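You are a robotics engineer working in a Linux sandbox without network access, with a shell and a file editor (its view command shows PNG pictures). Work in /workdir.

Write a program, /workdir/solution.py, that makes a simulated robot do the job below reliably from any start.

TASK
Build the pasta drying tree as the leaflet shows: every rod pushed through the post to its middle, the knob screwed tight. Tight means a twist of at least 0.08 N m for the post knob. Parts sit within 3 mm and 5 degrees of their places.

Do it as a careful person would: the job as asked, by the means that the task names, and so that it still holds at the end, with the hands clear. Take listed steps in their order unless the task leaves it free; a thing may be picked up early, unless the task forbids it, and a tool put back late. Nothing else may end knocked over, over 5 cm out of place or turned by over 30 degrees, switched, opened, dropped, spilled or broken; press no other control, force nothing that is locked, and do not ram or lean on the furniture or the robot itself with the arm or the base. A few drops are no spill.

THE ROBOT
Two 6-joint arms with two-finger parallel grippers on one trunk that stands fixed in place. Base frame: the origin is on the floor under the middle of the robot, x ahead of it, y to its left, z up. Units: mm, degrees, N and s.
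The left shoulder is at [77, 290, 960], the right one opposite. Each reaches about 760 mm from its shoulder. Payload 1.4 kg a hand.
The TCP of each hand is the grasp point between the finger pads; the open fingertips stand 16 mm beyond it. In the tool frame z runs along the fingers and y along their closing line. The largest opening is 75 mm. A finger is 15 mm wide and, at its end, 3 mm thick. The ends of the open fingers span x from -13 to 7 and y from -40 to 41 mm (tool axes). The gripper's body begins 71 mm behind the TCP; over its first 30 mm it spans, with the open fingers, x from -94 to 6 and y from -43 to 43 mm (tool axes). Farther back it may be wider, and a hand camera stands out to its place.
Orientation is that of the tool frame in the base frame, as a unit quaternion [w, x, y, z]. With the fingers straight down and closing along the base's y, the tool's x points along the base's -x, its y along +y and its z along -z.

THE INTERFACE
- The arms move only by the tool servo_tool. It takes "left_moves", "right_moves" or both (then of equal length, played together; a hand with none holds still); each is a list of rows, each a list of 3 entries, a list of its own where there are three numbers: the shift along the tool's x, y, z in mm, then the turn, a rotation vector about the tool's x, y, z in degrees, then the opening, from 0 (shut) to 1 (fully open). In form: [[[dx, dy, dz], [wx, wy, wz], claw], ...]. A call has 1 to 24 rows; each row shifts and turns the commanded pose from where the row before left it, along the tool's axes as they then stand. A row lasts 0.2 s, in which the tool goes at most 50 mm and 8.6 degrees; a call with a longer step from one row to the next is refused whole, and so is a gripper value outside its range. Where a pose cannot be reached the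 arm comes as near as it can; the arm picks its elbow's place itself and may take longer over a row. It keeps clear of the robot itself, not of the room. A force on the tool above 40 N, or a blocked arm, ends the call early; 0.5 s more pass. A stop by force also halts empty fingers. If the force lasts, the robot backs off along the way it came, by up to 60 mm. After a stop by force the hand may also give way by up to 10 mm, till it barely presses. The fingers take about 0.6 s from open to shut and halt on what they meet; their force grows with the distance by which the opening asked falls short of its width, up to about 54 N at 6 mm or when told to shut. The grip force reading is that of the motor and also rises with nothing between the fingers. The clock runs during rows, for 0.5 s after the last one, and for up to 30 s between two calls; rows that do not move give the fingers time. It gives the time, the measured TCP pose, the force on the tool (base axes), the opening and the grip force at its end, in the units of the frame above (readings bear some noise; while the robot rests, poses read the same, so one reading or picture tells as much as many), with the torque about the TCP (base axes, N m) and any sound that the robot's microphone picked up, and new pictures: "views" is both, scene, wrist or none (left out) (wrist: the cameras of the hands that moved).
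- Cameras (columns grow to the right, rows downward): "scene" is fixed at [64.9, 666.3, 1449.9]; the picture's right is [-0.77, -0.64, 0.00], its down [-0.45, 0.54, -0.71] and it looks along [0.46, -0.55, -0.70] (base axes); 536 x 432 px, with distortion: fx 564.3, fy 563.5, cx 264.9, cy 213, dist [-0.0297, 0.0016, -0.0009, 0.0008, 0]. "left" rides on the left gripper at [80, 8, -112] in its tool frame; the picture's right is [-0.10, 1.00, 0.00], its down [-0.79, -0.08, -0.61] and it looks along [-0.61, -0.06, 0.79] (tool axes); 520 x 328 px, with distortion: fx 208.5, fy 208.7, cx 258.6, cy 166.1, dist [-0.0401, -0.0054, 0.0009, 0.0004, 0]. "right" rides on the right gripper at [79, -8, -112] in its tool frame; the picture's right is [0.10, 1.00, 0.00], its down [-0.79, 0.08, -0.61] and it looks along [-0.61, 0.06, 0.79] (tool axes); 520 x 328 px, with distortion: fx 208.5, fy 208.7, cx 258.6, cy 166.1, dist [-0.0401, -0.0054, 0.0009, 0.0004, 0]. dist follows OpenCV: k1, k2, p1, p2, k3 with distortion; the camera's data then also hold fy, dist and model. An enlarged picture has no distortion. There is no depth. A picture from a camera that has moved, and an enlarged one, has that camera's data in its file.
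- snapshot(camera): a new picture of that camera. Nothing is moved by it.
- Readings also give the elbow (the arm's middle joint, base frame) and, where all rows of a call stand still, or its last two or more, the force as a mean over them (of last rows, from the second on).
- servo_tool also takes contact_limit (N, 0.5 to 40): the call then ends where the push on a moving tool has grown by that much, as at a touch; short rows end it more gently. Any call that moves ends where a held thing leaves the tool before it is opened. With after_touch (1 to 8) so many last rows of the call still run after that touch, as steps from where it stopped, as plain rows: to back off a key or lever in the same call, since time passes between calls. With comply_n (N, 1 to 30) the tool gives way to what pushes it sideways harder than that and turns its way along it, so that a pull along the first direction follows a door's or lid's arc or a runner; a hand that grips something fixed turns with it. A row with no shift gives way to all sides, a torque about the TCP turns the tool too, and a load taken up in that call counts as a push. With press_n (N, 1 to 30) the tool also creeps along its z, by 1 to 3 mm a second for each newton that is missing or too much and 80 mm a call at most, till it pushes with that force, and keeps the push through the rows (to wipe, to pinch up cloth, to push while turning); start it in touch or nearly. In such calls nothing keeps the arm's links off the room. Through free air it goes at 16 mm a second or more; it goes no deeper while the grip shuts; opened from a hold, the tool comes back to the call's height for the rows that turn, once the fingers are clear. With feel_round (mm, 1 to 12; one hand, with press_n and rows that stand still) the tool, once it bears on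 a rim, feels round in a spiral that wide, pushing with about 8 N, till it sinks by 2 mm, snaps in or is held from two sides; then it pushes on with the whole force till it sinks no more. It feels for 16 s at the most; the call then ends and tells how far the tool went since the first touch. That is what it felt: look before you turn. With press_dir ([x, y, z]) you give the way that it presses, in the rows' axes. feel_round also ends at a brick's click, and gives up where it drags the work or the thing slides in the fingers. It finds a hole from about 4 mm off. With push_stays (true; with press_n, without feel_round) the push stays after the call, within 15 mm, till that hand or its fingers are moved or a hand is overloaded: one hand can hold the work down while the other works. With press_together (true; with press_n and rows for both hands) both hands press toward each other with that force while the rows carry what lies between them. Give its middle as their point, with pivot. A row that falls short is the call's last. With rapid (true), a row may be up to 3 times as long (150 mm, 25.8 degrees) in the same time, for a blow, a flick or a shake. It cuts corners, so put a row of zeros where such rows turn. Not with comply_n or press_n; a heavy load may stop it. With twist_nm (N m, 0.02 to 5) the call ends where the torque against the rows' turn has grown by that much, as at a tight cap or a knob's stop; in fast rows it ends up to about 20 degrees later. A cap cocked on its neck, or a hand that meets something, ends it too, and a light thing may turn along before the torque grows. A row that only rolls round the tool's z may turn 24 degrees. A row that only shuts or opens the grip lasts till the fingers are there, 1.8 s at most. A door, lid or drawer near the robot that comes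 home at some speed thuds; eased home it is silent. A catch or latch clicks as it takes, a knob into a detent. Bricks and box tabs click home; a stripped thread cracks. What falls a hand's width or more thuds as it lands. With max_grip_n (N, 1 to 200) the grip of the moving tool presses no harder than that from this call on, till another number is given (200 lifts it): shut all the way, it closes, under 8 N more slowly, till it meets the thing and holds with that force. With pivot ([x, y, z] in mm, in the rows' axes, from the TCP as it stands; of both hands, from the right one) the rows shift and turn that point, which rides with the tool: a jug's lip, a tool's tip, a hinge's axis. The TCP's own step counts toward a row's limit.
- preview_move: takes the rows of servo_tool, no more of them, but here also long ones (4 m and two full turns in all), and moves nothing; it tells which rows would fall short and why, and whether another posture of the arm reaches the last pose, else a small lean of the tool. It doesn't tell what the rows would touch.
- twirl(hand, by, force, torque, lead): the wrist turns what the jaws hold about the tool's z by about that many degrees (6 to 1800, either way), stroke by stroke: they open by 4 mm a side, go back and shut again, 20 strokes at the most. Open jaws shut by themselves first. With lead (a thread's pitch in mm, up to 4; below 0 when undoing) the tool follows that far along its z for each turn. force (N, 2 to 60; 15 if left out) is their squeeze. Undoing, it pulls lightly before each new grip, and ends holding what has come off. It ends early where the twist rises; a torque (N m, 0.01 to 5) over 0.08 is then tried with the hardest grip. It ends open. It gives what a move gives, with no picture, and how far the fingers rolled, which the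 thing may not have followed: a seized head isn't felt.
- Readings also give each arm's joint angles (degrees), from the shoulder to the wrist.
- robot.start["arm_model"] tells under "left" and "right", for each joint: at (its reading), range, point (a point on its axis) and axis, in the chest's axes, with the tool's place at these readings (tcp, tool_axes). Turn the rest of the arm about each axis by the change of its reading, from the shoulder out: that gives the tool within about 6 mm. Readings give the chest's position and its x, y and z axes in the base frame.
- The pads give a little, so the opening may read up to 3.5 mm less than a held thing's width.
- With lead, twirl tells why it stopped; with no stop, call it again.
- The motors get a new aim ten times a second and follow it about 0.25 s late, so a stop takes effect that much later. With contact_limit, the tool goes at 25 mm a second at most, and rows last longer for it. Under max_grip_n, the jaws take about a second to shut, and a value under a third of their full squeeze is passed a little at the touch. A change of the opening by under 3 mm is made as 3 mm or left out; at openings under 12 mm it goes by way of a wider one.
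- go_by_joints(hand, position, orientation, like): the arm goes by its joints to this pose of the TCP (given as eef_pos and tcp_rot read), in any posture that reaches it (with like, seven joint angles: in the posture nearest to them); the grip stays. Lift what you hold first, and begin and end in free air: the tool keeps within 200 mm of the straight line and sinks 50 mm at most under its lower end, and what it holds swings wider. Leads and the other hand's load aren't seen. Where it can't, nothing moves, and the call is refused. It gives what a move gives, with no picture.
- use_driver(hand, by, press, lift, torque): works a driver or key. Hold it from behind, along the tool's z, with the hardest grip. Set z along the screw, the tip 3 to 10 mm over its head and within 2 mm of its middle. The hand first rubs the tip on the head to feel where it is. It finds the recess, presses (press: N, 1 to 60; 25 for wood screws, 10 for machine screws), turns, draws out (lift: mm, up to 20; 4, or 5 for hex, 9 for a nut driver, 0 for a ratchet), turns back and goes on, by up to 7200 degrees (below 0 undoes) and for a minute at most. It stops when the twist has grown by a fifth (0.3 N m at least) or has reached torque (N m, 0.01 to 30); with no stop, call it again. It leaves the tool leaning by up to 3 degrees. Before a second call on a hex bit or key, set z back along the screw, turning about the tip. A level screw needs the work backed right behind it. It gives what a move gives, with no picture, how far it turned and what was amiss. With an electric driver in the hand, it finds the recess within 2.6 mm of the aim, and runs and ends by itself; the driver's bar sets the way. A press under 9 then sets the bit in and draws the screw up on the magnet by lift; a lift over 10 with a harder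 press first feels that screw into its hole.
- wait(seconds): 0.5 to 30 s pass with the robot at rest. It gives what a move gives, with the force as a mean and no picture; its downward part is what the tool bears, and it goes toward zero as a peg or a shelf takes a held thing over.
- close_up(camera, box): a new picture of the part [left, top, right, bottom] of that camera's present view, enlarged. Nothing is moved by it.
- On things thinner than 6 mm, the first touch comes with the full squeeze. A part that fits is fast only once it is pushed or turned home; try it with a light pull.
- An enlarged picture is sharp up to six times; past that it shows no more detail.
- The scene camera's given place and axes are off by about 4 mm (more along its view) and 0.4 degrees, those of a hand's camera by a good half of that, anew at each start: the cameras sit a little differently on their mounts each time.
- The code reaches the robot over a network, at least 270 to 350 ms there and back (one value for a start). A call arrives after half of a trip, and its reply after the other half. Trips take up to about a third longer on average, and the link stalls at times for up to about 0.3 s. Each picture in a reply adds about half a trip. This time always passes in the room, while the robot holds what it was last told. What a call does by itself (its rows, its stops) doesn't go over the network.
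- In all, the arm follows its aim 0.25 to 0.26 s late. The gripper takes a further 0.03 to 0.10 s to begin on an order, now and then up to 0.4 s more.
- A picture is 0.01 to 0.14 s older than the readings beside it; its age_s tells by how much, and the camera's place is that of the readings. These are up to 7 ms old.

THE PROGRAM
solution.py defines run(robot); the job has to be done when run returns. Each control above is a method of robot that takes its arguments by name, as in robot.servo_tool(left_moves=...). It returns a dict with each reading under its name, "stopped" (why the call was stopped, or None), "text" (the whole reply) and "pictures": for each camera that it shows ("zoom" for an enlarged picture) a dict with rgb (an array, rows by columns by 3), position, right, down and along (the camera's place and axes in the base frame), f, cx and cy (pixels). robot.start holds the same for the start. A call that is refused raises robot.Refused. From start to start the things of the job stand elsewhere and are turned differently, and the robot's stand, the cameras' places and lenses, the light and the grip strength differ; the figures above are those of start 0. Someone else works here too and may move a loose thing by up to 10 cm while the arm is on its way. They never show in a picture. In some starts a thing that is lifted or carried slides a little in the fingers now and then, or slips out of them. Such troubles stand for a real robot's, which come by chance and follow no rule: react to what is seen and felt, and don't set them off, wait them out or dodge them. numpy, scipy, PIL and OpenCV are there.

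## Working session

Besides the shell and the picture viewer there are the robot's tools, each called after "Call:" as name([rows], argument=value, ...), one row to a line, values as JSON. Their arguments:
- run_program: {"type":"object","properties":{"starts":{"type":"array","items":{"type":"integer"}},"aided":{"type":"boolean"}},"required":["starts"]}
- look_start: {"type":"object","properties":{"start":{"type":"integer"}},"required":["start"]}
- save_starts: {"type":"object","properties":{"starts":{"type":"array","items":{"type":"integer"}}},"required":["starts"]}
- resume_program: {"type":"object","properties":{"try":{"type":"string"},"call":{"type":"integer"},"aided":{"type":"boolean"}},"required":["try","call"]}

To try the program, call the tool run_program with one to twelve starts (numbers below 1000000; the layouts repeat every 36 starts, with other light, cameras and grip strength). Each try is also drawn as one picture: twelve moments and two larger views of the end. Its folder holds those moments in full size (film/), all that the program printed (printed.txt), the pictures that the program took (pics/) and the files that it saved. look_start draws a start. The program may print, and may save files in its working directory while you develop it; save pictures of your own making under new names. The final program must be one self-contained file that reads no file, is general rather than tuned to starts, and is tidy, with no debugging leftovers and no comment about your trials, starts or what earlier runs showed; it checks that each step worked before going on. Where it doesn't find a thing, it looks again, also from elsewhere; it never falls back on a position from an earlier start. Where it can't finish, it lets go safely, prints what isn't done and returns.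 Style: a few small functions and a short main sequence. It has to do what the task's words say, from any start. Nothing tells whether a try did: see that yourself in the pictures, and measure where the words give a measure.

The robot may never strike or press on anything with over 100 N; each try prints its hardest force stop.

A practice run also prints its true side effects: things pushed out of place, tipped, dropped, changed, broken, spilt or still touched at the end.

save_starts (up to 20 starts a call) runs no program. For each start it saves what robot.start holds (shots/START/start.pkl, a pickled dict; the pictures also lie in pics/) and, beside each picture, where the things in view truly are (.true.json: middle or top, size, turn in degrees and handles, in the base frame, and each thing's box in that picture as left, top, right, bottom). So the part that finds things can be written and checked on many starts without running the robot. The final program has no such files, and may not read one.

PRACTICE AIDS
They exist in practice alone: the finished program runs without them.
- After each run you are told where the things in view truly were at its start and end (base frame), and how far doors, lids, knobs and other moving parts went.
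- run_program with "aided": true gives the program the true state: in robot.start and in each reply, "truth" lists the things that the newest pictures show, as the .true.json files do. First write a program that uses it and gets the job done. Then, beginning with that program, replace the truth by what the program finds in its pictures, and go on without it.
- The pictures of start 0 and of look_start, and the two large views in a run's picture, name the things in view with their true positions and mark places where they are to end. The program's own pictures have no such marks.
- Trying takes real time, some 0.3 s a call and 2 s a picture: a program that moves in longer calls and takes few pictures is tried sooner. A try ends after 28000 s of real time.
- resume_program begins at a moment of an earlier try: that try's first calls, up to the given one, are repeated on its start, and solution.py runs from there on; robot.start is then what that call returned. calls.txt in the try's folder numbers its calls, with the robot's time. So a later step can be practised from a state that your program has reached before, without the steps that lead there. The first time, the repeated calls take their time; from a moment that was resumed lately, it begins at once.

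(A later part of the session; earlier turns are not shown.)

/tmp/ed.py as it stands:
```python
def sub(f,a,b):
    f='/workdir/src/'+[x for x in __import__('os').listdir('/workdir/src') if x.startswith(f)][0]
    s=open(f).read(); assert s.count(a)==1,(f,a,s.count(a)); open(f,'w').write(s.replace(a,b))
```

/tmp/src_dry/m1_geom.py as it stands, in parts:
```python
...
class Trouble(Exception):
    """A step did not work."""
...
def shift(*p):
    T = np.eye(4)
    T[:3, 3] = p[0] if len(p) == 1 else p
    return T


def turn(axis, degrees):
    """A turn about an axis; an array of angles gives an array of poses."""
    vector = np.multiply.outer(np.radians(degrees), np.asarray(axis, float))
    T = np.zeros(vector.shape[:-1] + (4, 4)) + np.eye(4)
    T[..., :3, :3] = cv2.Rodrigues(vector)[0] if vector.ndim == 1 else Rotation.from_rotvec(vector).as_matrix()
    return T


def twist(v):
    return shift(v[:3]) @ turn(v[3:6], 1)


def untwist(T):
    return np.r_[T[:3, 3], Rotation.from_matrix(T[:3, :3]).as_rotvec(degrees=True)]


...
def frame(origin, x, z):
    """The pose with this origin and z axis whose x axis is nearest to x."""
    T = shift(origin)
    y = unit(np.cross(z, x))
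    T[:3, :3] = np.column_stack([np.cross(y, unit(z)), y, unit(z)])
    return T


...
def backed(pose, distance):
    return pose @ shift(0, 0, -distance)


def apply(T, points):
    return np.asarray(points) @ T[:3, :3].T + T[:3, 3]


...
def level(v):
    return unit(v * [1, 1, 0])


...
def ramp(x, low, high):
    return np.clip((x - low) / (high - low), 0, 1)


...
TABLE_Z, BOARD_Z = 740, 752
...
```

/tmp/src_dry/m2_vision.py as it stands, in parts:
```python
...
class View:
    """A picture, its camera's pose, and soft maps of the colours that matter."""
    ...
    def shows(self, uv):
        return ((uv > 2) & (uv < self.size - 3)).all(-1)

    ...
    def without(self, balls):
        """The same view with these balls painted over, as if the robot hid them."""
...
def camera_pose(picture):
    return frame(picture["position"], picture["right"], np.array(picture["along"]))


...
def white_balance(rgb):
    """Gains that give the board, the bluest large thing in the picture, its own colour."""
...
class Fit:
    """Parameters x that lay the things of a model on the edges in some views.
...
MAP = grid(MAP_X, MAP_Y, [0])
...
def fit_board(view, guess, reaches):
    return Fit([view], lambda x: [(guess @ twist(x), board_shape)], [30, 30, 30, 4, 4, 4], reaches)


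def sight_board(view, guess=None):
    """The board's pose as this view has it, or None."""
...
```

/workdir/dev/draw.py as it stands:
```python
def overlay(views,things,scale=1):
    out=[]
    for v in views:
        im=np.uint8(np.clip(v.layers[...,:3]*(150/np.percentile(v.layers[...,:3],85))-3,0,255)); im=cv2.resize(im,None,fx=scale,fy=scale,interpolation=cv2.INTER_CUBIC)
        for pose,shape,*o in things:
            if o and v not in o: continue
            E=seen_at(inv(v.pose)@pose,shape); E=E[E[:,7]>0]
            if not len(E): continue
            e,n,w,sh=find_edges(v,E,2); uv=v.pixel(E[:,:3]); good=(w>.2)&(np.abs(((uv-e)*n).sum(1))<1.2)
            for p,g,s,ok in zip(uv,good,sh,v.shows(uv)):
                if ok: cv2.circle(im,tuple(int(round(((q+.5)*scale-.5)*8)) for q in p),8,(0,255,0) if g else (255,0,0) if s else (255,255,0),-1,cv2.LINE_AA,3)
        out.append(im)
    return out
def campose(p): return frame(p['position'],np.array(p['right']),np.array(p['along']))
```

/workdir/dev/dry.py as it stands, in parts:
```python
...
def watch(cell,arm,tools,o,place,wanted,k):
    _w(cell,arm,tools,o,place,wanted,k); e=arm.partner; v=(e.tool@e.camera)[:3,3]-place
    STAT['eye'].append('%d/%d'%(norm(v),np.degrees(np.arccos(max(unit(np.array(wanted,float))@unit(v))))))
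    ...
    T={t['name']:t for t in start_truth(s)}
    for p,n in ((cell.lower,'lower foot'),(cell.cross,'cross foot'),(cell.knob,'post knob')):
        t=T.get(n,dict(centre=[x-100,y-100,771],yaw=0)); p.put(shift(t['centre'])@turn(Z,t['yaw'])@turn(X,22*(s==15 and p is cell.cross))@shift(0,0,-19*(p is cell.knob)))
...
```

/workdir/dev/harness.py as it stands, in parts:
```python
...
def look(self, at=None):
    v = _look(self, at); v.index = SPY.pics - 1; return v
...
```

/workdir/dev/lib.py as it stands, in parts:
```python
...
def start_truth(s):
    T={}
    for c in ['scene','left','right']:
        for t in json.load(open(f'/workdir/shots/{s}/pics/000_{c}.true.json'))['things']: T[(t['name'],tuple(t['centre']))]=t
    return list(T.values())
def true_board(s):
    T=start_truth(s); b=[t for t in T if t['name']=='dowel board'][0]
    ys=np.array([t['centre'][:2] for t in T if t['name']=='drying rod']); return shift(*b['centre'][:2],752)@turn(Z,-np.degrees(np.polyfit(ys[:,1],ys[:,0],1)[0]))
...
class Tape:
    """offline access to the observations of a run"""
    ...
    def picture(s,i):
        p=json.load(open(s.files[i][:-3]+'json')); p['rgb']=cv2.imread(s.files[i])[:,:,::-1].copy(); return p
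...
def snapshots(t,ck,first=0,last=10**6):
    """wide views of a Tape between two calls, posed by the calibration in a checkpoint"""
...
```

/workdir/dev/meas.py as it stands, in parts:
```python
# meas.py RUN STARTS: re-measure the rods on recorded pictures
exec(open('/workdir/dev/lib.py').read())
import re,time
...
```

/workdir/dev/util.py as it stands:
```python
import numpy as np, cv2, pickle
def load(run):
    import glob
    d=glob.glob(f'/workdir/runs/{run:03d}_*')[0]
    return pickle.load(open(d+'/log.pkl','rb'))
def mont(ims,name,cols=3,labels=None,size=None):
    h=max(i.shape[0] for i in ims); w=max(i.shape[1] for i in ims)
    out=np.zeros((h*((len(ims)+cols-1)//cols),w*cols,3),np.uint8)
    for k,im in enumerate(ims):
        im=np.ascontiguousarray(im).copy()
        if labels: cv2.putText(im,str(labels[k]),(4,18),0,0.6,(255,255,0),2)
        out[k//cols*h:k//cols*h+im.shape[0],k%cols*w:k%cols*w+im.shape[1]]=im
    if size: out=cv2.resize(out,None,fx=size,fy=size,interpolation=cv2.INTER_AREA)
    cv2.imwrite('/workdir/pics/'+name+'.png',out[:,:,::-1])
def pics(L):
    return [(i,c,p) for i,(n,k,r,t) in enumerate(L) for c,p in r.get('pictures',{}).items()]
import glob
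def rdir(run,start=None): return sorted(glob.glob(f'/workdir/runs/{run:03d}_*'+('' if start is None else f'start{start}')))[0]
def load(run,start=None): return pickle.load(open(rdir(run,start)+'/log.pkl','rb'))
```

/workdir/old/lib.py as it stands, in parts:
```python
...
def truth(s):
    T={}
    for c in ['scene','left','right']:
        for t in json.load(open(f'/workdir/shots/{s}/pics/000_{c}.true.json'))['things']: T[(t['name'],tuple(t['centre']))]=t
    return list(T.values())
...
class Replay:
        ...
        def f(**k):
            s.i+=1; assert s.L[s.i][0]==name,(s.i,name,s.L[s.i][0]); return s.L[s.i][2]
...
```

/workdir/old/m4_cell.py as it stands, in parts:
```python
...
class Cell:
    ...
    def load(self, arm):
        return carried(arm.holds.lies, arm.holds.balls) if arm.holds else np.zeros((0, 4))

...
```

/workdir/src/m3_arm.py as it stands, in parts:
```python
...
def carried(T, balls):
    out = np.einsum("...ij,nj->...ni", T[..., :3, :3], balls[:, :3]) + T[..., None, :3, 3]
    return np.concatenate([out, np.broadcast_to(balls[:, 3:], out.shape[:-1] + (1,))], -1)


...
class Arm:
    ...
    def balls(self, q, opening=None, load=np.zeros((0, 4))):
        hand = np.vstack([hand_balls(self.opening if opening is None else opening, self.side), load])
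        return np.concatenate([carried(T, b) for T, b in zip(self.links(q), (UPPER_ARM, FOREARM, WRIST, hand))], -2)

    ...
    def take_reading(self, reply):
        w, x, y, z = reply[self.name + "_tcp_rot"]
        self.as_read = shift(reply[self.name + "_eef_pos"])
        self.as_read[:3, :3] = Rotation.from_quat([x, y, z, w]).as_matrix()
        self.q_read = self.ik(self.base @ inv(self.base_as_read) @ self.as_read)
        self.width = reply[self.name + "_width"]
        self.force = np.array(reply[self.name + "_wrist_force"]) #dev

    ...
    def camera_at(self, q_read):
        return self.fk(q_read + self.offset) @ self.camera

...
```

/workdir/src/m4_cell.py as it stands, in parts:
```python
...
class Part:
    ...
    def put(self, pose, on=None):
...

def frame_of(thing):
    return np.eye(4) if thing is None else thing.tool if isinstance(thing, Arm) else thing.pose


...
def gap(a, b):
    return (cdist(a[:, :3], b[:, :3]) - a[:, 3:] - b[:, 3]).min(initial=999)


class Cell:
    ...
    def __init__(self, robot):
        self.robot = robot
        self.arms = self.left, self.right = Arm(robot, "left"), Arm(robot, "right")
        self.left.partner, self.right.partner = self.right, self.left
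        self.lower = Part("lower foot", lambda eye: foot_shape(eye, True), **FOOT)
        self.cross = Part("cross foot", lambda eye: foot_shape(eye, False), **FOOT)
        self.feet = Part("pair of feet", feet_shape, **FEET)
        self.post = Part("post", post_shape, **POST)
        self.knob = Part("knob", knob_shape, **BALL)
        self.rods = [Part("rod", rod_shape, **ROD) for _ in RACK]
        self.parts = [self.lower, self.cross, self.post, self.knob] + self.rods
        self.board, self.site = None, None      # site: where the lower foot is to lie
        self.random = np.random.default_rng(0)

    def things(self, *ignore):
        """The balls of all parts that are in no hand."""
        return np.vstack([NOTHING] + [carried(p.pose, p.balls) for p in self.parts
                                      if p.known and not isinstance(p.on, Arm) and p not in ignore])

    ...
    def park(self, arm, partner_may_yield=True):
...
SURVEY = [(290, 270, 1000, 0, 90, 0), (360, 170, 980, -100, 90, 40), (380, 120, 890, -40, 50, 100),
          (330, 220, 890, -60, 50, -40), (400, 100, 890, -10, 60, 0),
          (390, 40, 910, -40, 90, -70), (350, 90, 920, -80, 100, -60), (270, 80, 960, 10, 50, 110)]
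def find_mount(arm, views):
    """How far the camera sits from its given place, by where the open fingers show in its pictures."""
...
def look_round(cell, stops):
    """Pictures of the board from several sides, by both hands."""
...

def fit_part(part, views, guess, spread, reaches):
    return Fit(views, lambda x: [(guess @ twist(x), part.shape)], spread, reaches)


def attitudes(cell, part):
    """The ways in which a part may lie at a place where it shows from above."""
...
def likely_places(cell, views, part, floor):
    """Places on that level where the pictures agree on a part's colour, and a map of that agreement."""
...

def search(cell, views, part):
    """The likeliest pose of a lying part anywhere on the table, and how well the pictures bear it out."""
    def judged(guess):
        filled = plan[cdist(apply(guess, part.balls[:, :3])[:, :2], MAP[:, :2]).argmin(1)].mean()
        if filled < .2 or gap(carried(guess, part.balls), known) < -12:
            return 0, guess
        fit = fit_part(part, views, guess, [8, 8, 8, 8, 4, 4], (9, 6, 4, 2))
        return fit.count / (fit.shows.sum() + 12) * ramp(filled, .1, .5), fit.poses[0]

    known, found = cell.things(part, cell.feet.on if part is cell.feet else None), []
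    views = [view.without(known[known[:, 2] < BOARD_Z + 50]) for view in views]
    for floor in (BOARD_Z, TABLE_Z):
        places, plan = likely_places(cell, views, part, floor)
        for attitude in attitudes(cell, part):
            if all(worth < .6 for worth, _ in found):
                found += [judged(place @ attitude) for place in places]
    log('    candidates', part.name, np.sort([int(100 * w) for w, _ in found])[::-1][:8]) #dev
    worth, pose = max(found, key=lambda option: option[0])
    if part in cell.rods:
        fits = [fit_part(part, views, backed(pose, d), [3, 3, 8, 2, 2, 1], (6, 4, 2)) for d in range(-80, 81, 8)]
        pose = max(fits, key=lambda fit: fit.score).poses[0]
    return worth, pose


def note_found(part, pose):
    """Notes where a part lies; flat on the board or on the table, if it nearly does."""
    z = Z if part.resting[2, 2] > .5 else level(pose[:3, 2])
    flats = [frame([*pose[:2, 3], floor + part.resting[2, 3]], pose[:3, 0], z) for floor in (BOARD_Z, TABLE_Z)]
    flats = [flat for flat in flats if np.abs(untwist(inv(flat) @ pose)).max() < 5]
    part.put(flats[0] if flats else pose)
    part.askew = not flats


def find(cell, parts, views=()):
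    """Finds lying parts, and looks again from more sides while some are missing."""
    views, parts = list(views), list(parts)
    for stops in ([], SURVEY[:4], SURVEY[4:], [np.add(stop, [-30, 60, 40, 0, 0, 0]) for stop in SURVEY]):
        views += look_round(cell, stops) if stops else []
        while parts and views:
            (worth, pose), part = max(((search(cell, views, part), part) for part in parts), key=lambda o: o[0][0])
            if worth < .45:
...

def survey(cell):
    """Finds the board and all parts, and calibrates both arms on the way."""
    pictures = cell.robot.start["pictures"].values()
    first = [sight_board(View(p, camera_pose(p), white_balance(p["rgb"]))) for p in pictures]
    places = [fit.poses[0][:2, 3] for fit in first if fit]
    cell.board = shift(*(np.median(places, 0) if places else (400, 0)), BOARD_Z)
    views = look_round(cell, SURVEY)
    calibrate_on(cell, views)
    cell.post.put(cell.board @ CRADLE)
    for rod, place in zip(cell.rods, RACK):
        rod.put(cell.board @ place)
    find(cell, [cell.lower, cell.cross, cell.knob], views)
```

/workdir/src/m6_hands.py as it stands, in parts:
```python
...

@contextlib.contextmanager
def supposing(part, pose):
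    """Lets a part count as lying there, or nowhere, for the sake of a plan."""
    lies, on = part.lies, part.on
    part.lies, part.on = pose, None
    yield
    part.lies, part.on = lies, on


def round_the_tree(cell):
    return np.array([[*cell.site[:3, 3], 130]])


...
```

```bash
cd /workdir; cp -r src old/src_038b; cat dev/ed.py; cat > /tmp/e.py <<'E'
exec(open('dev/ed.py').read())
# ---- search and find
s=open('src/m4_cell.py').read()
a=s.index('def search(cell, views, part):'); b=s.index('def survey(cell):')
s=s[:a]+'''def search(cell, views, part):
    """How well the pictures bear out the likeliest pose of a lying part anywhere on the table, and that pose."""
    def judged(guess):
        filled = plan[cdist(apply(guess, part.balls[:, :3])[:, :2], MAP[:, :2]).argmin(1)].mean()
        if filled < .2 or gap(carried(guess, part.balls), known) < -12:
            return 0, guess
        pose = fit_part(part, views, guess, [8, 8, 8, 8, 4, 4], (9, 6, 4, 2)).poses[0]
        fits = [fit_part(part, [view], pose, [2, 2, 2, .5, .5, .5], (3, 2)) for view in views]
        shown = [fit.shows.sum() for fit in fits]
        return sum(fit.count for fit in fits) / (sum(shown) + max(*shown, 50)) * ramp(filled, .1, .4), pose

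    known, found = cell.things(part, cell.feet.on if part is cell.feet else None), []
    views = [view.without(known[known[:, 2] < BOARD_Z + 50]) for view in views]
    for floor in (BOARD_Z, TABLE_Z):
        places, plan = likely_places(cell, views, part, floor)
        for attitude in attitudes(cell, part):
            if all(worth < SURE + .08 for worth, _ in found):
                found += [judged(place @ attitude) for place in places]
    log('    candidates', part.name, len(views), np.sort([int(100 * w) for w, _ in found])[::-1][:8]) #dev
    worth, pose = max(found, key=lambda option: option[0])
    if part in cell.rods:
        fits = [fit_part(part, views, backed(pose, d), [3, 3, 8, 2, 2, 1], (6, 4, 2)) for d in range(-80, 81, 8)]
        pose = max(fits, key=lambda fit: fit.score).poses[0]
    return worth, pose


def note_found(cell, part, pose):
    """Notes where a part lies; flat on the board or on the table, if it nearly does."""
    on_board = (np.abs(apply(inv(cell.board) @ pose, part.balls[:, :3])[:, :2]) < (170, 400)).all(1).any()
    flat = frame([*pose[:2, 3], (BOARD_Z if on_board else TABLE_Z) + part.resting[2, 3]], pose[:3, 0],
                 Z if part.resting[2, 2] > .5 else level(pose[:3, 2]))
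    part.askew = np.abs(untwist(inv(flat) @ pose)).max() > 5
    part.put(pose if part.askew else flat)


def look_closely(cell, part, pose):
    """Pictures from several sides of a place where a part seems to lie."""
    views, place = [], apply(pose, part.balls[:, :3].mean(0))
    with supposing(part, pose):
        for eye in cell.arms:
            for way in ((-1, 0, 1), (0, eye.side, 1)):
                with contextlib.suppress(Trouble):
                    cell.park(eye.partner)
                    watch(cell, eye.partner, [], 0, place, [way], carried(pose, part.balls) + [0, 0, 0, 30])
                    views.append(eye.look())
    return views


def find(cell, parts, views=()):
    """Finds lying parts; looks closely at what may be one, and from more sides while some are missing."""
    views, parts = list(views), list(parts)
    for stops in ([], SURVEY[:4], SURVEY[4:], [np.add(stop, [-30, 60, 40, 0, 0, 0]) for stop in SURVEY]):
        views += look_round(cell, stops) if stops else []
        while parts and views:
            (worth, pose), part = max(((search(cell, views, part), part) for part in parts), key=lambda o: o[0][0])
            if .15 < worth < SURE + .08:
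                log('look closely', part.name, untwist(pose), round(worth, 2)) #dev
                views += look_closely(cell, part, pose)
                worth, pose = search(cell, views, part)
            if worth < SURE:
                log('search fails', part.name, untwist(pose), round(worth, 2)) #dev
                break
            note_found(cell, part, pose)
            log('search', part.name, untwist(pose), round(worth, 2), part.askew, truth(part)) #dev
            parts.remove(part)
        if not parts:
            return
    raise Trouble(f"the {parts[0].name} was not found")


'''+s[b:]
s=s.replace('''def fit_part(part, views''','''SURE = .56      # how well the pictures must bear out a pose


def fit_part(part, views''')
s=s.replace('''def frame_of(thing):''','''@contextlib.contextmanager
def supposing(part, pose):
    """Lets a part count as lying there, or nowhere, for the sake of a plan."""
    lies, on = part.lies, part.on
    part.lies, part.on = pose, None
    try:
        yield
    finally:
        part.lies, part.on = lies, on


def frame_of(thing):''')
open('src/m4_cell.py','w').write(s)
sub('m6','''@contextlib.contextmanager
def supposing(part, pose):
    """Lets a part count as lying there, or nowhere, for the sake of a plan."""
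    lies, on = part.lies, part.on
    part.lies, part.on = pose, None
    yield
    part.lies, part.on = lies, on


''','')
E
python /tmp/e.py; cat > dev/srch.py <<'E'
# srch.py RUN STARTS: search on the survey's pictures
exec(open('/workdir/dev/lib.py').read())
import time
run=int(sys.argv[1]); OUT=[]
def log(*a): OUT.append(a)
for s in sys.argv[2:]:
    t=Tape(run,s); n=pickle.load(open(t.dir+'/ck_1.pkl','rb'))[0]
    c,views=snapshots(t,1,0,n); T={x['name']:x for x in start_truth(int(s)%36)}; t0=time.time(); txt=[]
    for p,name in ((c.lower,'lower foot'),(c.cross,'cross foot'),(c.knob,'post knob')):
        keep=p.lies; p.put(None); OUT.clear(); w,pose=search(c,views,p); p.put(keep)
        mid=apply(pose,[0,0,19*(p is c.knob)]); txt.append('%s %s err %s'%(name[:5],OUT[0][3][:4],(mid-T[name]['centre']).round()))
    print(s,len(views),' | '.join(txt),'%.0fs'%(time.time()-t0),flush=True)
E
(python dev/srch.py 38 0 2 5 6 8 9 10 11 > /tmp/m1.txt 2>&1 &) ; python dev/srch.py 38 12 13 14 15 > /tmp/m2.txt 2>&1;  python dev/srch.py 35 1 3 4 7 16 19 >> /tmp/m2.txt 2>&1; sleep 5; cat /tmp/m1.txt /tmp/m2.txt | sed -e 's/  */ /g' -e 's/-0\./0./g' | cut -c1-200
```

```text
def sub(f,a,b):
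    f='/workdir/src/'+[x for x in __import__('os').listdir('/workdir/src') if x.startswith(f)][0]
    s=open(f).read(); assert s.count(a)==1,(f,a,s.count(a)); open(f,'w').write(s.replace(a,b))
0 16 lower [84 46 40] err [ 2. -1. 1.] | cross [84 44 40] err [ 0. 1. -1.] | post [90 3 0] err [ 3. 0. 1.] 5s
2 16 lower [82 36 34] err [ 3. 0. 1.] | cross [77 45 39] err [ 4. 0. -1.] | post [90 0 0] err [ 2. 0. -1.] 5s
5 32 lower [78 39 31] err [ 2. -2. 1.] | cross [89 53 46] err [ 1. -3. 0.] | post [76 0 0] err [ 3. -1. -1.] 8s
6 16 lower [79 34 31] err [2. 1. 1.] | cross [83 48 45] err [ 3. 0. 0.] | post [89 0 0] err [ 2. 1. 0.] 4s
8 16 lower [83 41 36] err [ 3. -1. 0.] | cross [84 44 42] err [ 3. -1. 0.] | post [90 0 0] err [ 2. -1. 0.] 5s
9 16 lower [72 31 27] err [ 1. -1. 1.] | cross [84 46 46] err [ 2. -2. -1.] | post [87 5 0] err [ 2. -1. -1.] 5s
10 16 lower [75 39 27] err [ 3. 2. 0.] | cross [86 50 45] err [ 4. 2. -2.] | post [80 0 0] err [2. 1. 0.] 4s
11 16 lower [79 40 30] err [2. 0. 0.] | cross [70 36 35] err [2. 1. 0.] | post [88 33 0] err [1. 1. 0.] 5s
12 16 lower [75 32 32] err [ 1. -2. 0.] | cross [81 50 43] err [0. -2. 0.] | post [90 13 10] err [ 1. -1. -1.] 5s
13 16 lower [75 32 29] err [ 1. 0. 0.] | cross [83 47 47] err [ 2. -2. 0.] | post [91 0 0] err [ 2. 0. 0.] 4s
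14 16 lower [73 30 25] err [3. 0. 1.] | cross [87 48 44] err [ 2. 1. -1.] | post [92 0 0] err [ 1. 0. 0.] 5s
15 16 lower [84 33 0] err [3. 1. 0.] | cross [60 57 48 48] err [ 3. 5. -4.] | post [90 8 0] err [2. 1. 1.] 10s
1 16 lower [79 31 0] err [ 1. 2. -1.] | cross [76 50 40] err [ 2. 1. -1.] | post [88 0 0] err [ 2. 1. -1.] 4s
3 15 lower [79 32 28] err [-1. 4. -1.] | cross [50 47 47 47] err [-4. 4. 2.] | post [85 0 0] err [-1. 2. -2.] 10s
4 16 lower [82 34 0] err [ 2. -1. 0.] | cross [86 48 47] err [ 3. -1. 1.] | post [68 0 0] err [ 2. 1. -2.] 4s
7 16 lower [72 39 25] err [ 1. 0. 0.] | cross [89 53 41] err [ 1. 1. 0.] | post [90 0 0] err [ 1. 0. -1.] 4s
16 16 lower [77 34 30] err [2. 1. 0.] | cross [84 49 47] err [ 1. 1. -1.] | post [72 0 0] err [ 1. 2. 0.] 4s
19 16 lower [81 38 33] err [ 1. 1. 0.] | cross [81 41 40] err [ 1. 1. -1.] | post [70 0 0] err [ 1. 1. -1.] 4s
```

```bash
cd /workdir; cat > /tmp/a.py <<'E'
exec(open('/workdir/dev/lib.py').read())
t=Tape(35,3); n=pickle.load(open(t.dir+'/ck_1.pkl','rb'))[0]
c,views=snapshots(t,1,0,n); p=c.cross; keep=p.lies; p.put(None); w,pose=search(c,views,p); print(untwist(keep),untwist(pose))
for P in (keep,pose):
    fits=[fit_part(p,[v],P,[2,2,2,.5,.5,.5],(3,2)) for v in views]; print([(int(f.count),int(f.shows.sum())) for f in fits])
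vs=[v for v,f in zip(views,fits) if f.shows.sum()>20][:6]
mont(overlay(vs,[(pose,p.shape)],1),'a',3,['']*6,1.0)
E
python /tmp/a.py
```

```text
[55]     candidates cross foot 15 [50 47 47 47 46 41 34 30]
[487.1 282.1 765.5 -12.4   0.2  -0.4] [487.1 282.1 765.5 -12.4   0.2  -0.4]
[(92, 107), (15, 25), (9, 13), (94, 113), (41, 90), (51, 69), (80, 140), (0, 0), (84, 125), (45, 109), (35, 116), (55, 101), (0, 0), (77, 143), (2, 2)]
[(92, 107), (15, 25), (9, 13), (94, 113), (41, 90), (51, 69), (80, 140), (0, 0), (84, 125), (45, 109), (35, 116), (55, 101), (0, 0), (77, 143), (2, 2)]
```

View /workdir/pics/a.png

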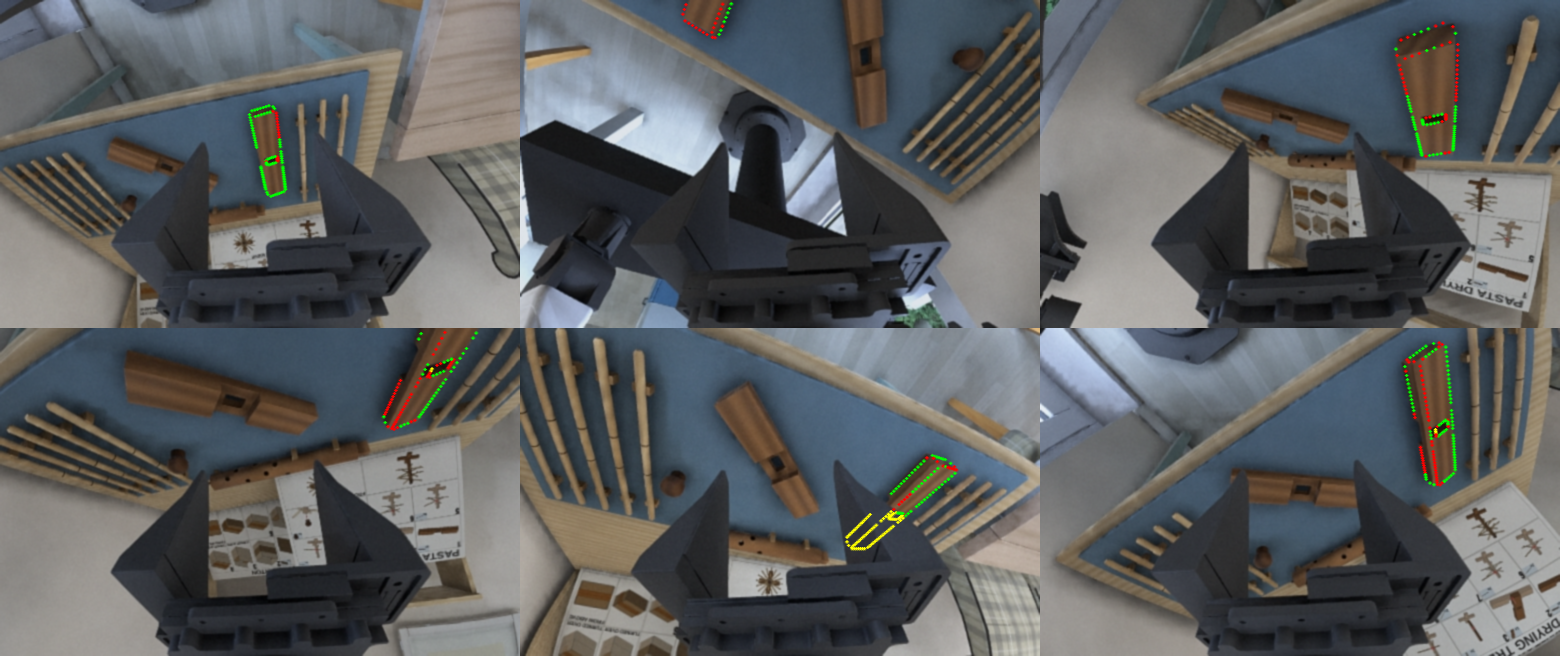

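```bash
cd /workdir; cat > /tmp/e.py <<'E'
exec(open('dev/ed.py').read())
sub('m4','''    def judged(guess):
        filled''','''    def judged(place, attitude):
        guess = place @ attitude
        filled''')
sub('m4','''        pose = fit_part(part, views, guess, [8, 8, 8, 8, 4, 4], (9, 6, 4, 2)).poses[0]
''','''        pose = Fit(views, lambda x: [(place @ twist(x) @ attitude, part.shape)], [8, 8, 3, 0, 0, 4], (9, 6, 4)).poses[0]
        pose = fit_part(part, views, pose, [4] * 6, (6, 4, 2)).poses[0]
''')
sub('m4','judged(place @ attitude) for','judged(place, attitude) for')
sub('m4','''                views += look_closely(cell, part, pose)
                worth, pose = search(cell, views, part)
''','''                close = look_closely(cell, part, pose)
                views += close
                worth, pose = max((search(cell, some, part) for some in (close, views) if some), key=lambda o: o[0])
''')
E
python /tmp/e.py
(python dev/srch.py 38 0 2 5 6 8 9 10 11 > /tmp/m1.txt 2>&1 &) ; python dev/srch.py 38 12 13 14 15 > /tmp/m2.txt 2>&1;  python dev/srch.py 35 1 3 4 7 16 19 >> /tmp/m2.txt 2>&1; sleep 5; cat /tmp/m1.txt /tmp/m2.txt | sed -e 's/  */ /g' -e 's/-0\./0./g' -e 's/\.//g' | cut -c1-200
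```

```text
0 16 lower [84 46 40] err [ 2 -1 1] | cross [84 45 41] err [ 0 1 -1] | post [90 3 0] err [ 3 0 1] 6s
2 16 lower [82 36 34] err [ 3 0 1] | cross [77 45 39] err [ 4 0 -1] | post [90 0 0] err [ 2 0 -1] 5s
5 32 lower [78 39 31] err [ 2 -2 1] | cross [89 53 46] err [ 1 -3 0] | post [76 0 0] err [ 3 -1 -1] 10s
6 16 lower [79 35 31] err [2 1 1] | cross [83 52 45] err [ 3 0 0] | post [89 0 0] err [ 2 1 0] 5s
8 16 lower [83 41 39] err [ 3 -1 0] | cross [84 44 42] err [ 3 -1 0] | post [89 0 0] err [ 2 -1 0] 6s
9 16 lower [72 32 27] err [ 1 -1 1] | cross [84 47 46] err [ 2 -2 -1] | post [87 4 0] err [ 2 -1 -1] 6s
10 16 lower [75 39 27] err [ 3 1 0] | cross [86 50 45] err [ 4 2 -2] | post [80 0 0] err [2 1 0] 5s
11 16 lower [79 45 30] err [2 0 0] | cross [71 38 36] err [2 1 0] | post [88 31 0] err [2 1 0] 6s
12 16 lower [75 32 31] err [ 1 -2 0] | cross [81 50 44] err [0 -2 0] | post [90 14 10] err [ 1 -1 -1] 5s
13 16 lower [75 33 29] err [ 1 0 0] | cross [83 48 48] err [ 2 -2 0] | post [91 0 0] err [ 2 0 0] 5s
14 16 lower [73 30 25] err [3 0 1] | cross [87 48 43] err [ 2 1 -1] | post [91 0 0] err [ 1 0 0] 5s
15 16 lower [84 33 0] err [3 1 0] | cross [60 57 48 47] err [ 3 5 -4] | post [90 4 0] err [2 1 1] 13s
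1 16 lower [78 31 0] err [ 1 2 -1] | cross [76 50 41] err [ 2 1 -1] | post [88 0 0] err [ 2 1 -2] 5s
3 15 lower [79 32 28] err [-1 3 -1] | cross [53 47 47 47] err [-4 4 2] | post [85 0 0] err [-1 2 -2] 12s
4 16 lower [82 39 0] err [ 2 -1 0] | cross [86 48 47] err [ 3 -1 1] | post [69 0 0] err [ 2 1 -2] 5s
7 16 lower [72 41 27] err [ 1 0 0] | cross [89 53 41] err [ 1 1 0] | post [90 0 0] err [ 1 0 -1] 5s
16 16 lower [77 32 30] err [2 1 0] | cross [84 49 47] err [ 1 1 -1] | post [72 0 0] err [ 1 2 0] 5s
19 16 lower [81 39 33] err [ 1 1 0] | cross [81 43 41] err [ 2 1 -1] | post [69 0 0] err [ 1 1 -1] 5s
```

```bash
cd /workdir; cat > /tmp/a.py <<'E'
exec(open('/workdir/dev/lib.py').read())
for run,s in ((35,3),(38,15)):
    t=Tape(run,s); n=pickle.load(open(t.dir+'/ck_1.pkl','rb'))[0]
    c,views=snapshots(t,1,0,n); p=c.cross; p.put(None)
    T=[x for x in start_truth(s) if x['name']=='cross foot'][0]; print(T['centre'],T['yaw'],untwist(c.board),untwist(true_board(s)))
    known=c.things(p); V=[v.without(known[known[:,2]<BOARD_Z+50]) for v in views]
    places,plan=likely_places(c,V,p,BOARD_Z); print([untwist(x) for x in places])
    place=places[0]
    for att in attitudes(c,p):
      for R in ((9,6,4),(14,9,6,4)):
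        f=Fit(V,lambda x:[(place@twist(x)@att,p.shape)],[8,8,3,0,0,4],R); g=fit_part(p,V,f.poses[0],[4]*6,(6,4,2)); print(untwist(f.poses[0]),f.count,untwist(g.poses[0]),g.count,g.shows.sum())
    P=shift(T['centre'])@turn(Z,T['yaw'])@turn(X,22*(s==15)); g=fit_part(p,V,P,[4]*6,(6,4,2)); print('from truth',untwist(g.poses[0]),g.count,g.shows.sum())
E
python /tmp/a.py
```

```text
[491.0, 278.0, 764.0] 0.0 [518.8  76.6 752.    0.    0.    0.1] [521.   73.  752.    0.    0.   -0.1]
[array([492., 284., 752.,   0.,   0.,   2.]), array([456., 284., 752.,   0.,   0.,   2.]), array([528., 284., 752.,   0.,   0.,   2.])]
[489.1 282.2 762.5   0.    0.    0.1] 553 [489.  282.3 762.4   0.8   0.1   0.2] 548 1078
[489.1 282.2 762.5   0.    0.    0.1] 554 [489.  282.3 762.4   0.8   0.1   0.2] 548 1078
[488.8 282.  761.8  22.   -0.   -0.1] 361 [489.1 282.4 762.3   1.4   0.1   0.2] 549 1081
[488.8 282.  761.9  22.   -0.   -0.1] 356 [489.1 282.4 762.3   1.4   0.1   0.2] 549 1081
[488.3 281.9 763.3 -22.    0.2  -1.2] 415 [487.1 282.2 765.5 -13.9   0.   -0.7] 502 1029
[488.4 281.8 763.3 -22.    0.2  -1.2] 427 [487.1 282.2 765.6 -13.9  -0.   -0.7] 502 1026
from truth [489.1 282.3 762.4   0.8   0.1   0.2] 548 1078
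[551.0, 428.0, 760.0] -179.0 [531.4  14.7 752.    0.    0.    1. ] [529.  14. 752.   0.   0.   1.]
[array([548., 408., 752.,   0.,   0.,   2.]), array([512., 408., 752.,   0.,   0.,  -2.]), array([584., 408., 752.,   0.,   0.,   2.])]
[552.1 413.6 758.7  -0.   -0.   -1.1] 270 [551.7 416.7 755.4   4.8  -2.2  -3.6] 326 665
[540.9 387.3 768.7  -0.    0.    0.7] 330 [541.7 387.5 768.4  -1.4   0.5   1. ] 340 676
[550.7 408.5 756.6  22.   -0.8  -3.9] 225 [549.2 410.3 756.   11.7  -4.5  -8.6] 296 554
[551.4 410.1 755.7  22.   -0.6  -3.1] 232 [549.6 410.6 755.7  12.2  -4.6  -8.6] 292 557
[553.3 428.7 758.1 -22.   -0.1   0.6] 311 [553.7 429.2 757.8 -21.5  -0.3   0.3] 324 476
[554.  432.5 756.8 -22.   -0.4   2.3] 320 [553.8 433.1 756.4 -21.8  -0.2   2.8] 295 441
from truth [ 553.4  429.2  757.9    0.4  -33.4 -176.5] 330 477
```

```bash
cd /workdir; cat > /tmp/a.py <<'E'
exec(open('/workdir/dev/lib.py').read())
t=Tape(35,3); n=pickle.load(open(t.dir+'/ck_1.pkl','rb'))[0]
c,views=snapshots(t,1,0,n); p=c.cross; p.put(None)
known=c.things(p); V=[v.without(known[known[:,2]<BOARD_Z+50]) for v in views]
P=shift(489,282.3,762.4)
fits=[fit_part(p,[v],P,[2,2,2,.5,.5,.5],(3,2)) for v in V]; print([(int(f.count),int(f.shows.sum())) for f in fits])
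print([round(float(fit_board(v,c.board,(4.5,2,2)).share),2) for v in views])
ims=[overlay([v],[(f.poses[0],p.shape)],1)[0] for v,f in zip(V,fits) if f.shows.sum()>60 and f.share<.75][:6]
mont(ims,'a',3,['']*6,1.0)
E
python /tmp/a.py; grep sightings runs/035_start3/log.txt | cut -c1-300
```

```text
[(113, 113), (18, 26), (9, 16), (77, 77), (91, 92), (57, 67), (138, 143), (0, 0), (9, 127), (12, 111), (3, 77), (4, 79), (0, 3), (37, 143), (0, 5)]
[0.73, 0.87, 0.68, 0.52, 0.62, 0.74, 0.77, 0.76, 0.65, 0.66, 0.46, 0.5, 0.73, 0.72, 0.77]
[55] sightings [('l', 0.75), ('l', 0.87), ('l', 0.51), ('l', 0.75), ('l', 0.78), ('l', 0.62), ('r', 0.59), ('r', 0.67), ('r', 0.52), ('r', 0.73), ('r', 0.59), ('r', 0.76)]
[55] sightings [('l', 0.74), ('l', 0.88), ('l', 0.68), ('l', 0.53), ('l', 0.63), ('l', 0.75), ('l', 0.78), ('l', 0.75), ('r', 0.57), ('r', 0.67), ('r', 0.53), ('r', 0.73), ('r', 0.58), ('r', 0.76)]
[55] sightings [('l', 0.73), ('l', 0.88), ('l', 0.68), ('l', 0.52), ('l', 0.62), ('l', 0.74), ('l', 0.77), ('l', 0.75), ('r', 0.56), ('r', 0.66), ('r', 0.51), ('r', 0.73), ('r', 0.51), ('r', 0.77)]
```

View /workdir/pics/a.png

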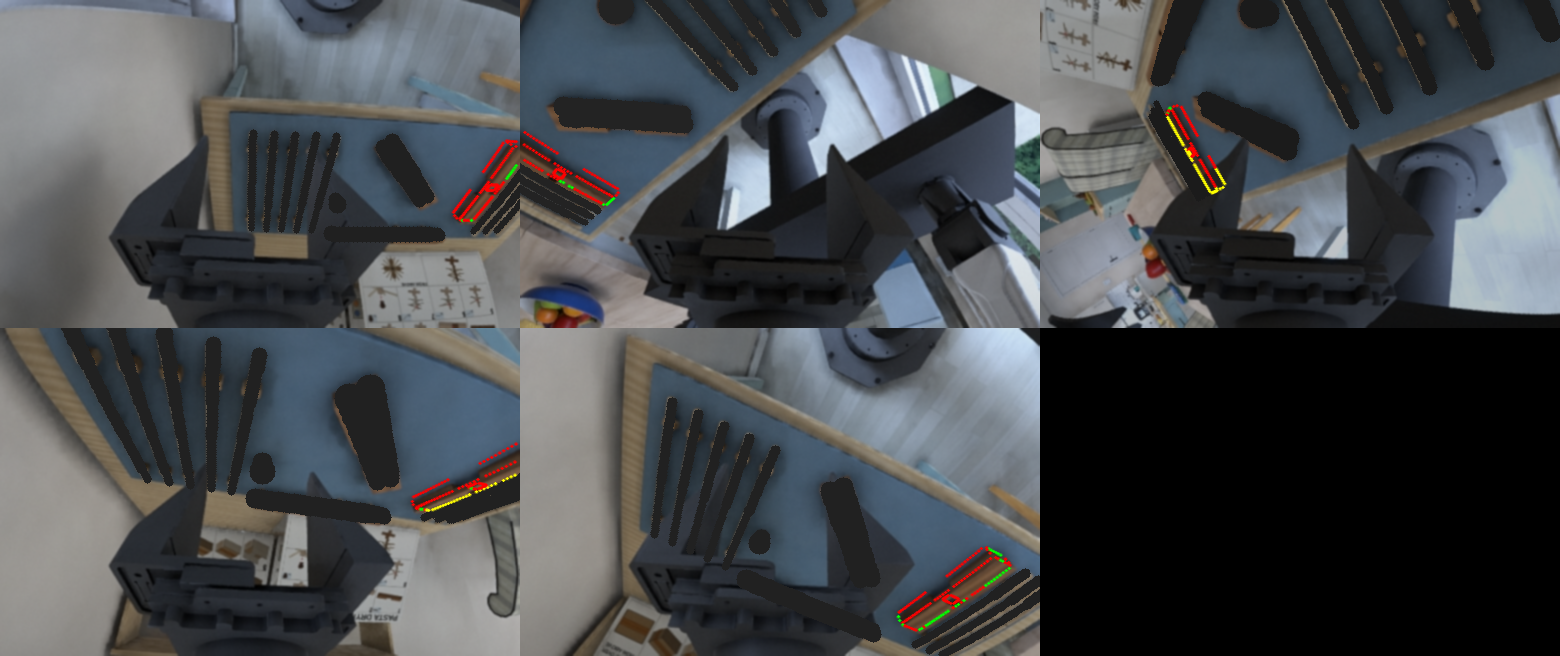

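```bash
cd /workdir; for f in runs/03[58]_*/log.txt; do echo -n "${f:5:11} "; grep sightings $f | tail -1 | sed -e "s/[(),']//g" -e 's/ l / /g' -e 's/ r / r/g' -e 's/0\.//g' | cut -c15-150; done; cat > /tmp/a.py <<'E'
exec(open('/workdir/dev/lib.py').read())
t=Tape(35,3); n=pickle.load(open(t.dir+'/ck_1.pkl','rb'))[0]
c,views=snapshots(t,1,0,n)
fits=[fit_board(v,c.board,(9,4.5,2,2)) for v in views]
for v,f in zip(views,fits): print(v.arm.name[0],round(f.share,2),untwist(inv(c.board)@f.poses[0]),end=' ')
ims=[overlay([views[k]],[(fits[k].poses[0],board_shape)],1)[0] for k in (0,3,4,8,9,11)]
mont(ims,'a',3,['']*6,1.0)
E
python /tmp/a.py
```

```text
035_start1/  [l 77 77 72 52 79 76 73 76 r8 r79 r68 r66 r81 r85 r78 r81]
035_start12  [l 79 75 7 56 7 85 76 73 r79 r78 r77 r6 r65 r71 r73 r58]
035_start15  [l 73 74 71 56 64 74 73 76 r72 r71 r64 r67 r65 r77 r73 r7]
035_start16  [l 77 79 77 53 77 89 78 76 r84 r73 r53 r56 r71 r76 r82 r81]
035_start19  [l 76 8 72 73 77 74 74 r79 r79 r72 r59 r73 r83 r81 r73]
035_start3/  [l 73 88 68 52 62 74 77 75 r56 r66 r51 r73 r51 r77]
035_start4/  [l 73 75 64 52 63 83 75 73 r68 r73 r59 r6 r6 r78 r69 r63]
035_start7/  [l 77 76 77 55 69 88 75 81 r81 r84 r68 r66 r75 r77 r71]
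038_start0/  [l 76 79 62 55 59 82 79 73 r73 r73 r64 r64 r69 r8 r7 r72]
038_start10  [l 72 83 8 54 72 78 78 74 r8 r77 r81 r66 r72 r85 r69 r8]
038_start11  [l 69 7 6 64 8 68 61 r74 r75 r66 r65 r66 r72 r76 r67]
038_start12  [l 79 74 71 59 68 83 78 74 r8 r75 r77 r64 r66 r73 r75 r63]
038_start13  [l 76 77 6 54 65 82 72 77 r76 r75 r62 r65 r64 r83 r7 r77]
038_start14  [l 77 84 8 53 69 78 76 74 r77 r79 r8 r66 r7 r82 r7 r78]
038_start15  [l 72 78 67 57 64 75 73 73 r69 r74 r64 r67 r65 r76 r74 r7]
038_start2/  [l 72 77 75 65 79 75 72 r76 r65 r73 r73 r85 r7 r72]
038_start5/ s [l 69 67 61 55 55 82 77 62 r77 r67 r72 r64 r7 r75 r74 r68]
038_start6/  [l 66 72 74 51 65 83 75 64 r79 r78 r73 r67 r66 r72 r76 r76]
038_start8/  [l 74 77 71 6 67 79 73 75 r7 r69 r57 r64 r59 r76 r7 r67]
038_start9/  [l 75 77 68 52 69 87 8 73 r76 r73 r66 r57 r64 r8 r76 r67]
l 0.73 [-0.1  0.9 -0.9  0.2  0.1  0. ] l 0.87 [ 0.4 -3.1 -3.2  0.3  0.1 -0.1] l 0.68 [-0.4 -4.4 -4.3 -0.3 -0.7 -0. ] l 0.53 [ 0.5  1.7 -0.2  0.3  0.   0.2] l 0.62 [ 0.1 -0.2  0.3 -0.  -0.1  0.1] l 0.74 [ 1.2 -1.   0.3 -0.   0.   0.2] l 0.77 [-1.8  0.3  0.1 -0.1  0.3 -0. ] l 0.76 [-2.4  1.2 -0.4 -0.2  0.8 -0.1] r 0.75 [ 0.4 -1.8  7.7  0.9  0.9 -0.4] r 0.67 [-0.2  1.9 -0.9 -0.7  1.   0.3] r 0.53 [ 0.3  1.4  6.   0.  -1.   0.6] r 0.53 [ 4.2 -1.4  0.3  0.1  0.1 -0.2] r 0.73 [-1.4 -0.9  4.1  1.   0.5 -0.1] r 0.72 [-2.2 -0.8  4.   0.7  0.7  0.1] r 0.77 [-4.1  1.4  3.   1.1  1.   0.2] 
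```

View /workdir/pics/a.png

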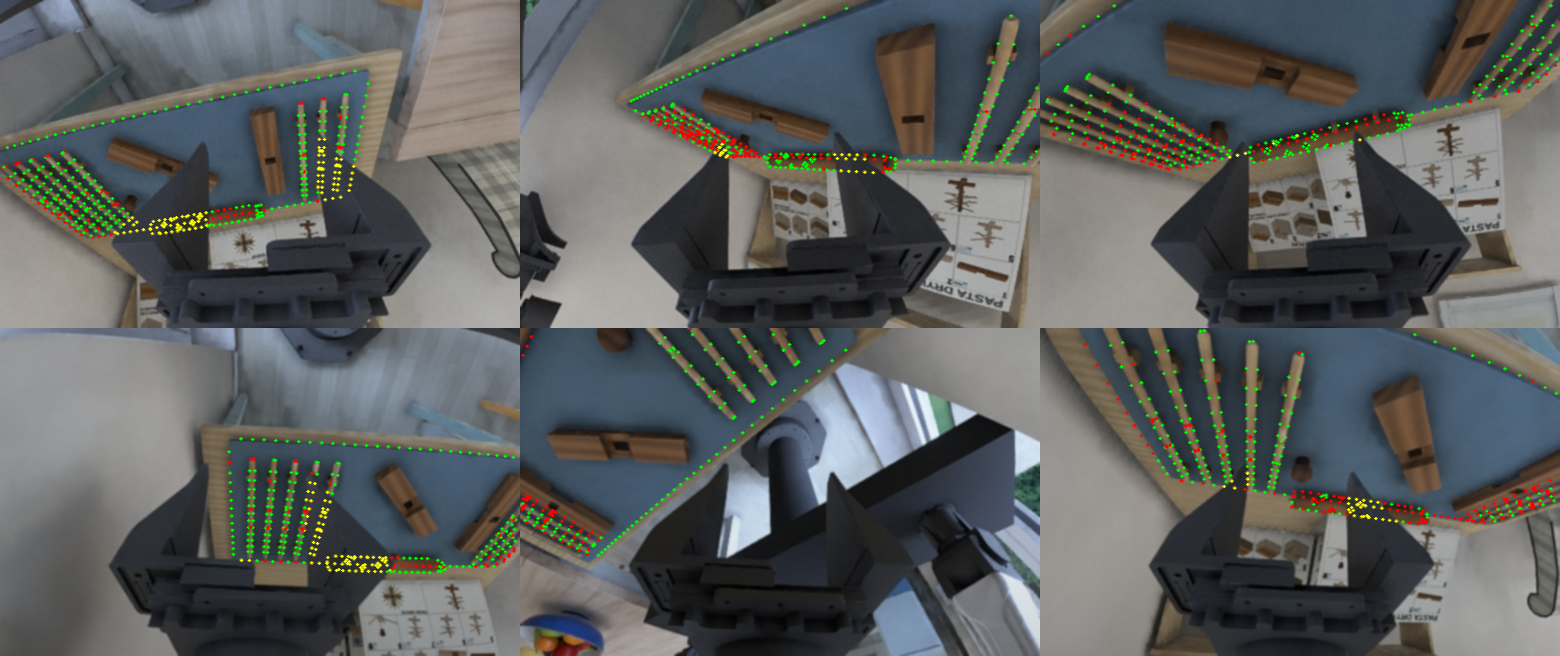

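```bash
cd /workdir; grep -e sightings -e TROUBLE runs/038_start5/log.txt | head -5 | sed -e "s/[(),']//g" | cut -c1-200;  cat > /tmp/a.py <<'E'
exec(open('/workdir/dev/lib.py').read())
t=Tape(38,5); c=t.cell
P=c.robot.start['pictures']; print(P.keys())
for k,p in P.items():
    if 'rgb' not in p: p['rgb']=cv2.imread(t.dir+'/pics/000_%s.png'%k)[:,:,::-1]
    f=sight_board(View(p,camera_pose(p),white_balance(p['rgb']))); print(k,f and (untwist(f.poses[0]),f.share,f.count))
first=[fit for fit in (sight_board(View(p,camera_pose(p),white_balance(p['rgb']))) for p in P.values()) if fit]
c.board=shift(*np.median([f.poses[0][:2,3] for f in first],0),BOARD_Z)
views=[];i=0
for k in sorted(t.calls):
    name,args,r=t.calls[k]
    if 'left_eef_pos' in r: reply=r
    if name=='snapshot' and k<58:
        a=getattr(c,args['camera']); a.take_reading(reply); p=t.picture(i); p.update(fy=a.wide.focal[1],dist=a.wide.dist)
        v=View(p,a.camera_at(a.q_read),a.balance,1); v.arm,v.q_read=a,a.q_read; views.append(v); i+=1
for v in views:
    f=sight_board(v,c.board); print(v.arm.name[0],f and (untwist(f.poses[0]),round(f.share,2),int(f.count)))
print([find_mount(a,views) for a in c.arms],[a.balance for a in c.arms])
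pickle.dump(0,open('/tmp/x','wb'))
mont([overlay([v],[(c.board,board_shape)],1)[0] for v in (views[0],views[1],views[6],views[8],views[9],views[14])],'a',3,['']*6,1.0)
E
python /tmp/a.py
```

```text
[58] sightings [l 0.84 l 0.78 r 0.59 r 0.68 r 0.73 r 0.65 r 0.54 r 0.75 r 0.76]
[58] TROUBLE the board was not found survey:1112 calibrate_on:997
[118] sightings [l 0.7 l 0.84 l 0.8 r 0.62 r 0.68 r 0.72 r 0.65 r 0.75 r 0.77]
[118] sightings [l 0.68 l 0.68 l 0.61 l 0.56 l 0.55 l 0.82 l 0.78 l 0.66 r 0.77 r 0.68 r 0.72 r 0.66 r 0.74 r 0.76 r 0.76 r 0.68]
[118] sightings [l 0.69 l 0.67 l 0.61 l 0.55 l 0.55 l 0.82 l 0.77 l 0.62 r 0.77 r 0.67 r 0.72 r 0.64 r 0.7 r 0.75 r 0.74 r 0.68]
dict_keys(['scene', 'right', 'left'])
scene (array([431.7,  -3.8, 750.2,   0.2,   0.5,   0.6]), np.float64(0.6856287425149701), np.int64(229))
right (array([441.6,  -9.2, 750.6,  -2.6,  -3.7,   3.5]), np.float64(0.7335329341317365), np.int64(245))
left None
l None
l None
l None
l None
l None
l (array([443. , -22.5, 762.3,  -3.4,  -3.7,   3.3]), np.float64(0.84), 172)
l (array([444.4, -26.7, 763.9,  -3.1,  -4.1,   3. ]), np.float64(0.78), 280)
l None
r (array([422.8, -19.6, 745.1,  -1.7,  -1.4,   4. ]), np.float64(0.59), 191)
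r (array([440.8,  -7.7, 753.5,  -2.2,  -4.4,   3.8]), np.float64(0.68), 163)
r (array([444.6,  -5.7, 759.4,  -2. ,  -5. ,   0.3]), np.float64(0.73), 134)
r (array([436.9, -17.9, 735.4,  -4.5,  -2.8,   0.9]), np.float64(0.65), 224)
r (array([441.4,  -4.9, 756.7,  -2.5,  -3.7,   0.8]), np.float64(0.54), 144)
r (array([439.6,  -4.6, 751.1,  -2.4,  -3.7,   3.5]), np.float64(0.75), 153)
r (array([436. ,  -2.9, 753.1,  -2.1,  -3.7,   4.2]), np.float64(0.76), 262)
r None
[array([ 2.6, -1.8, -1.8]), array([-0.2, -2. , -4. ])] [array([0.9, 1. , 1.1]), array([1., 1., 1.])]
```

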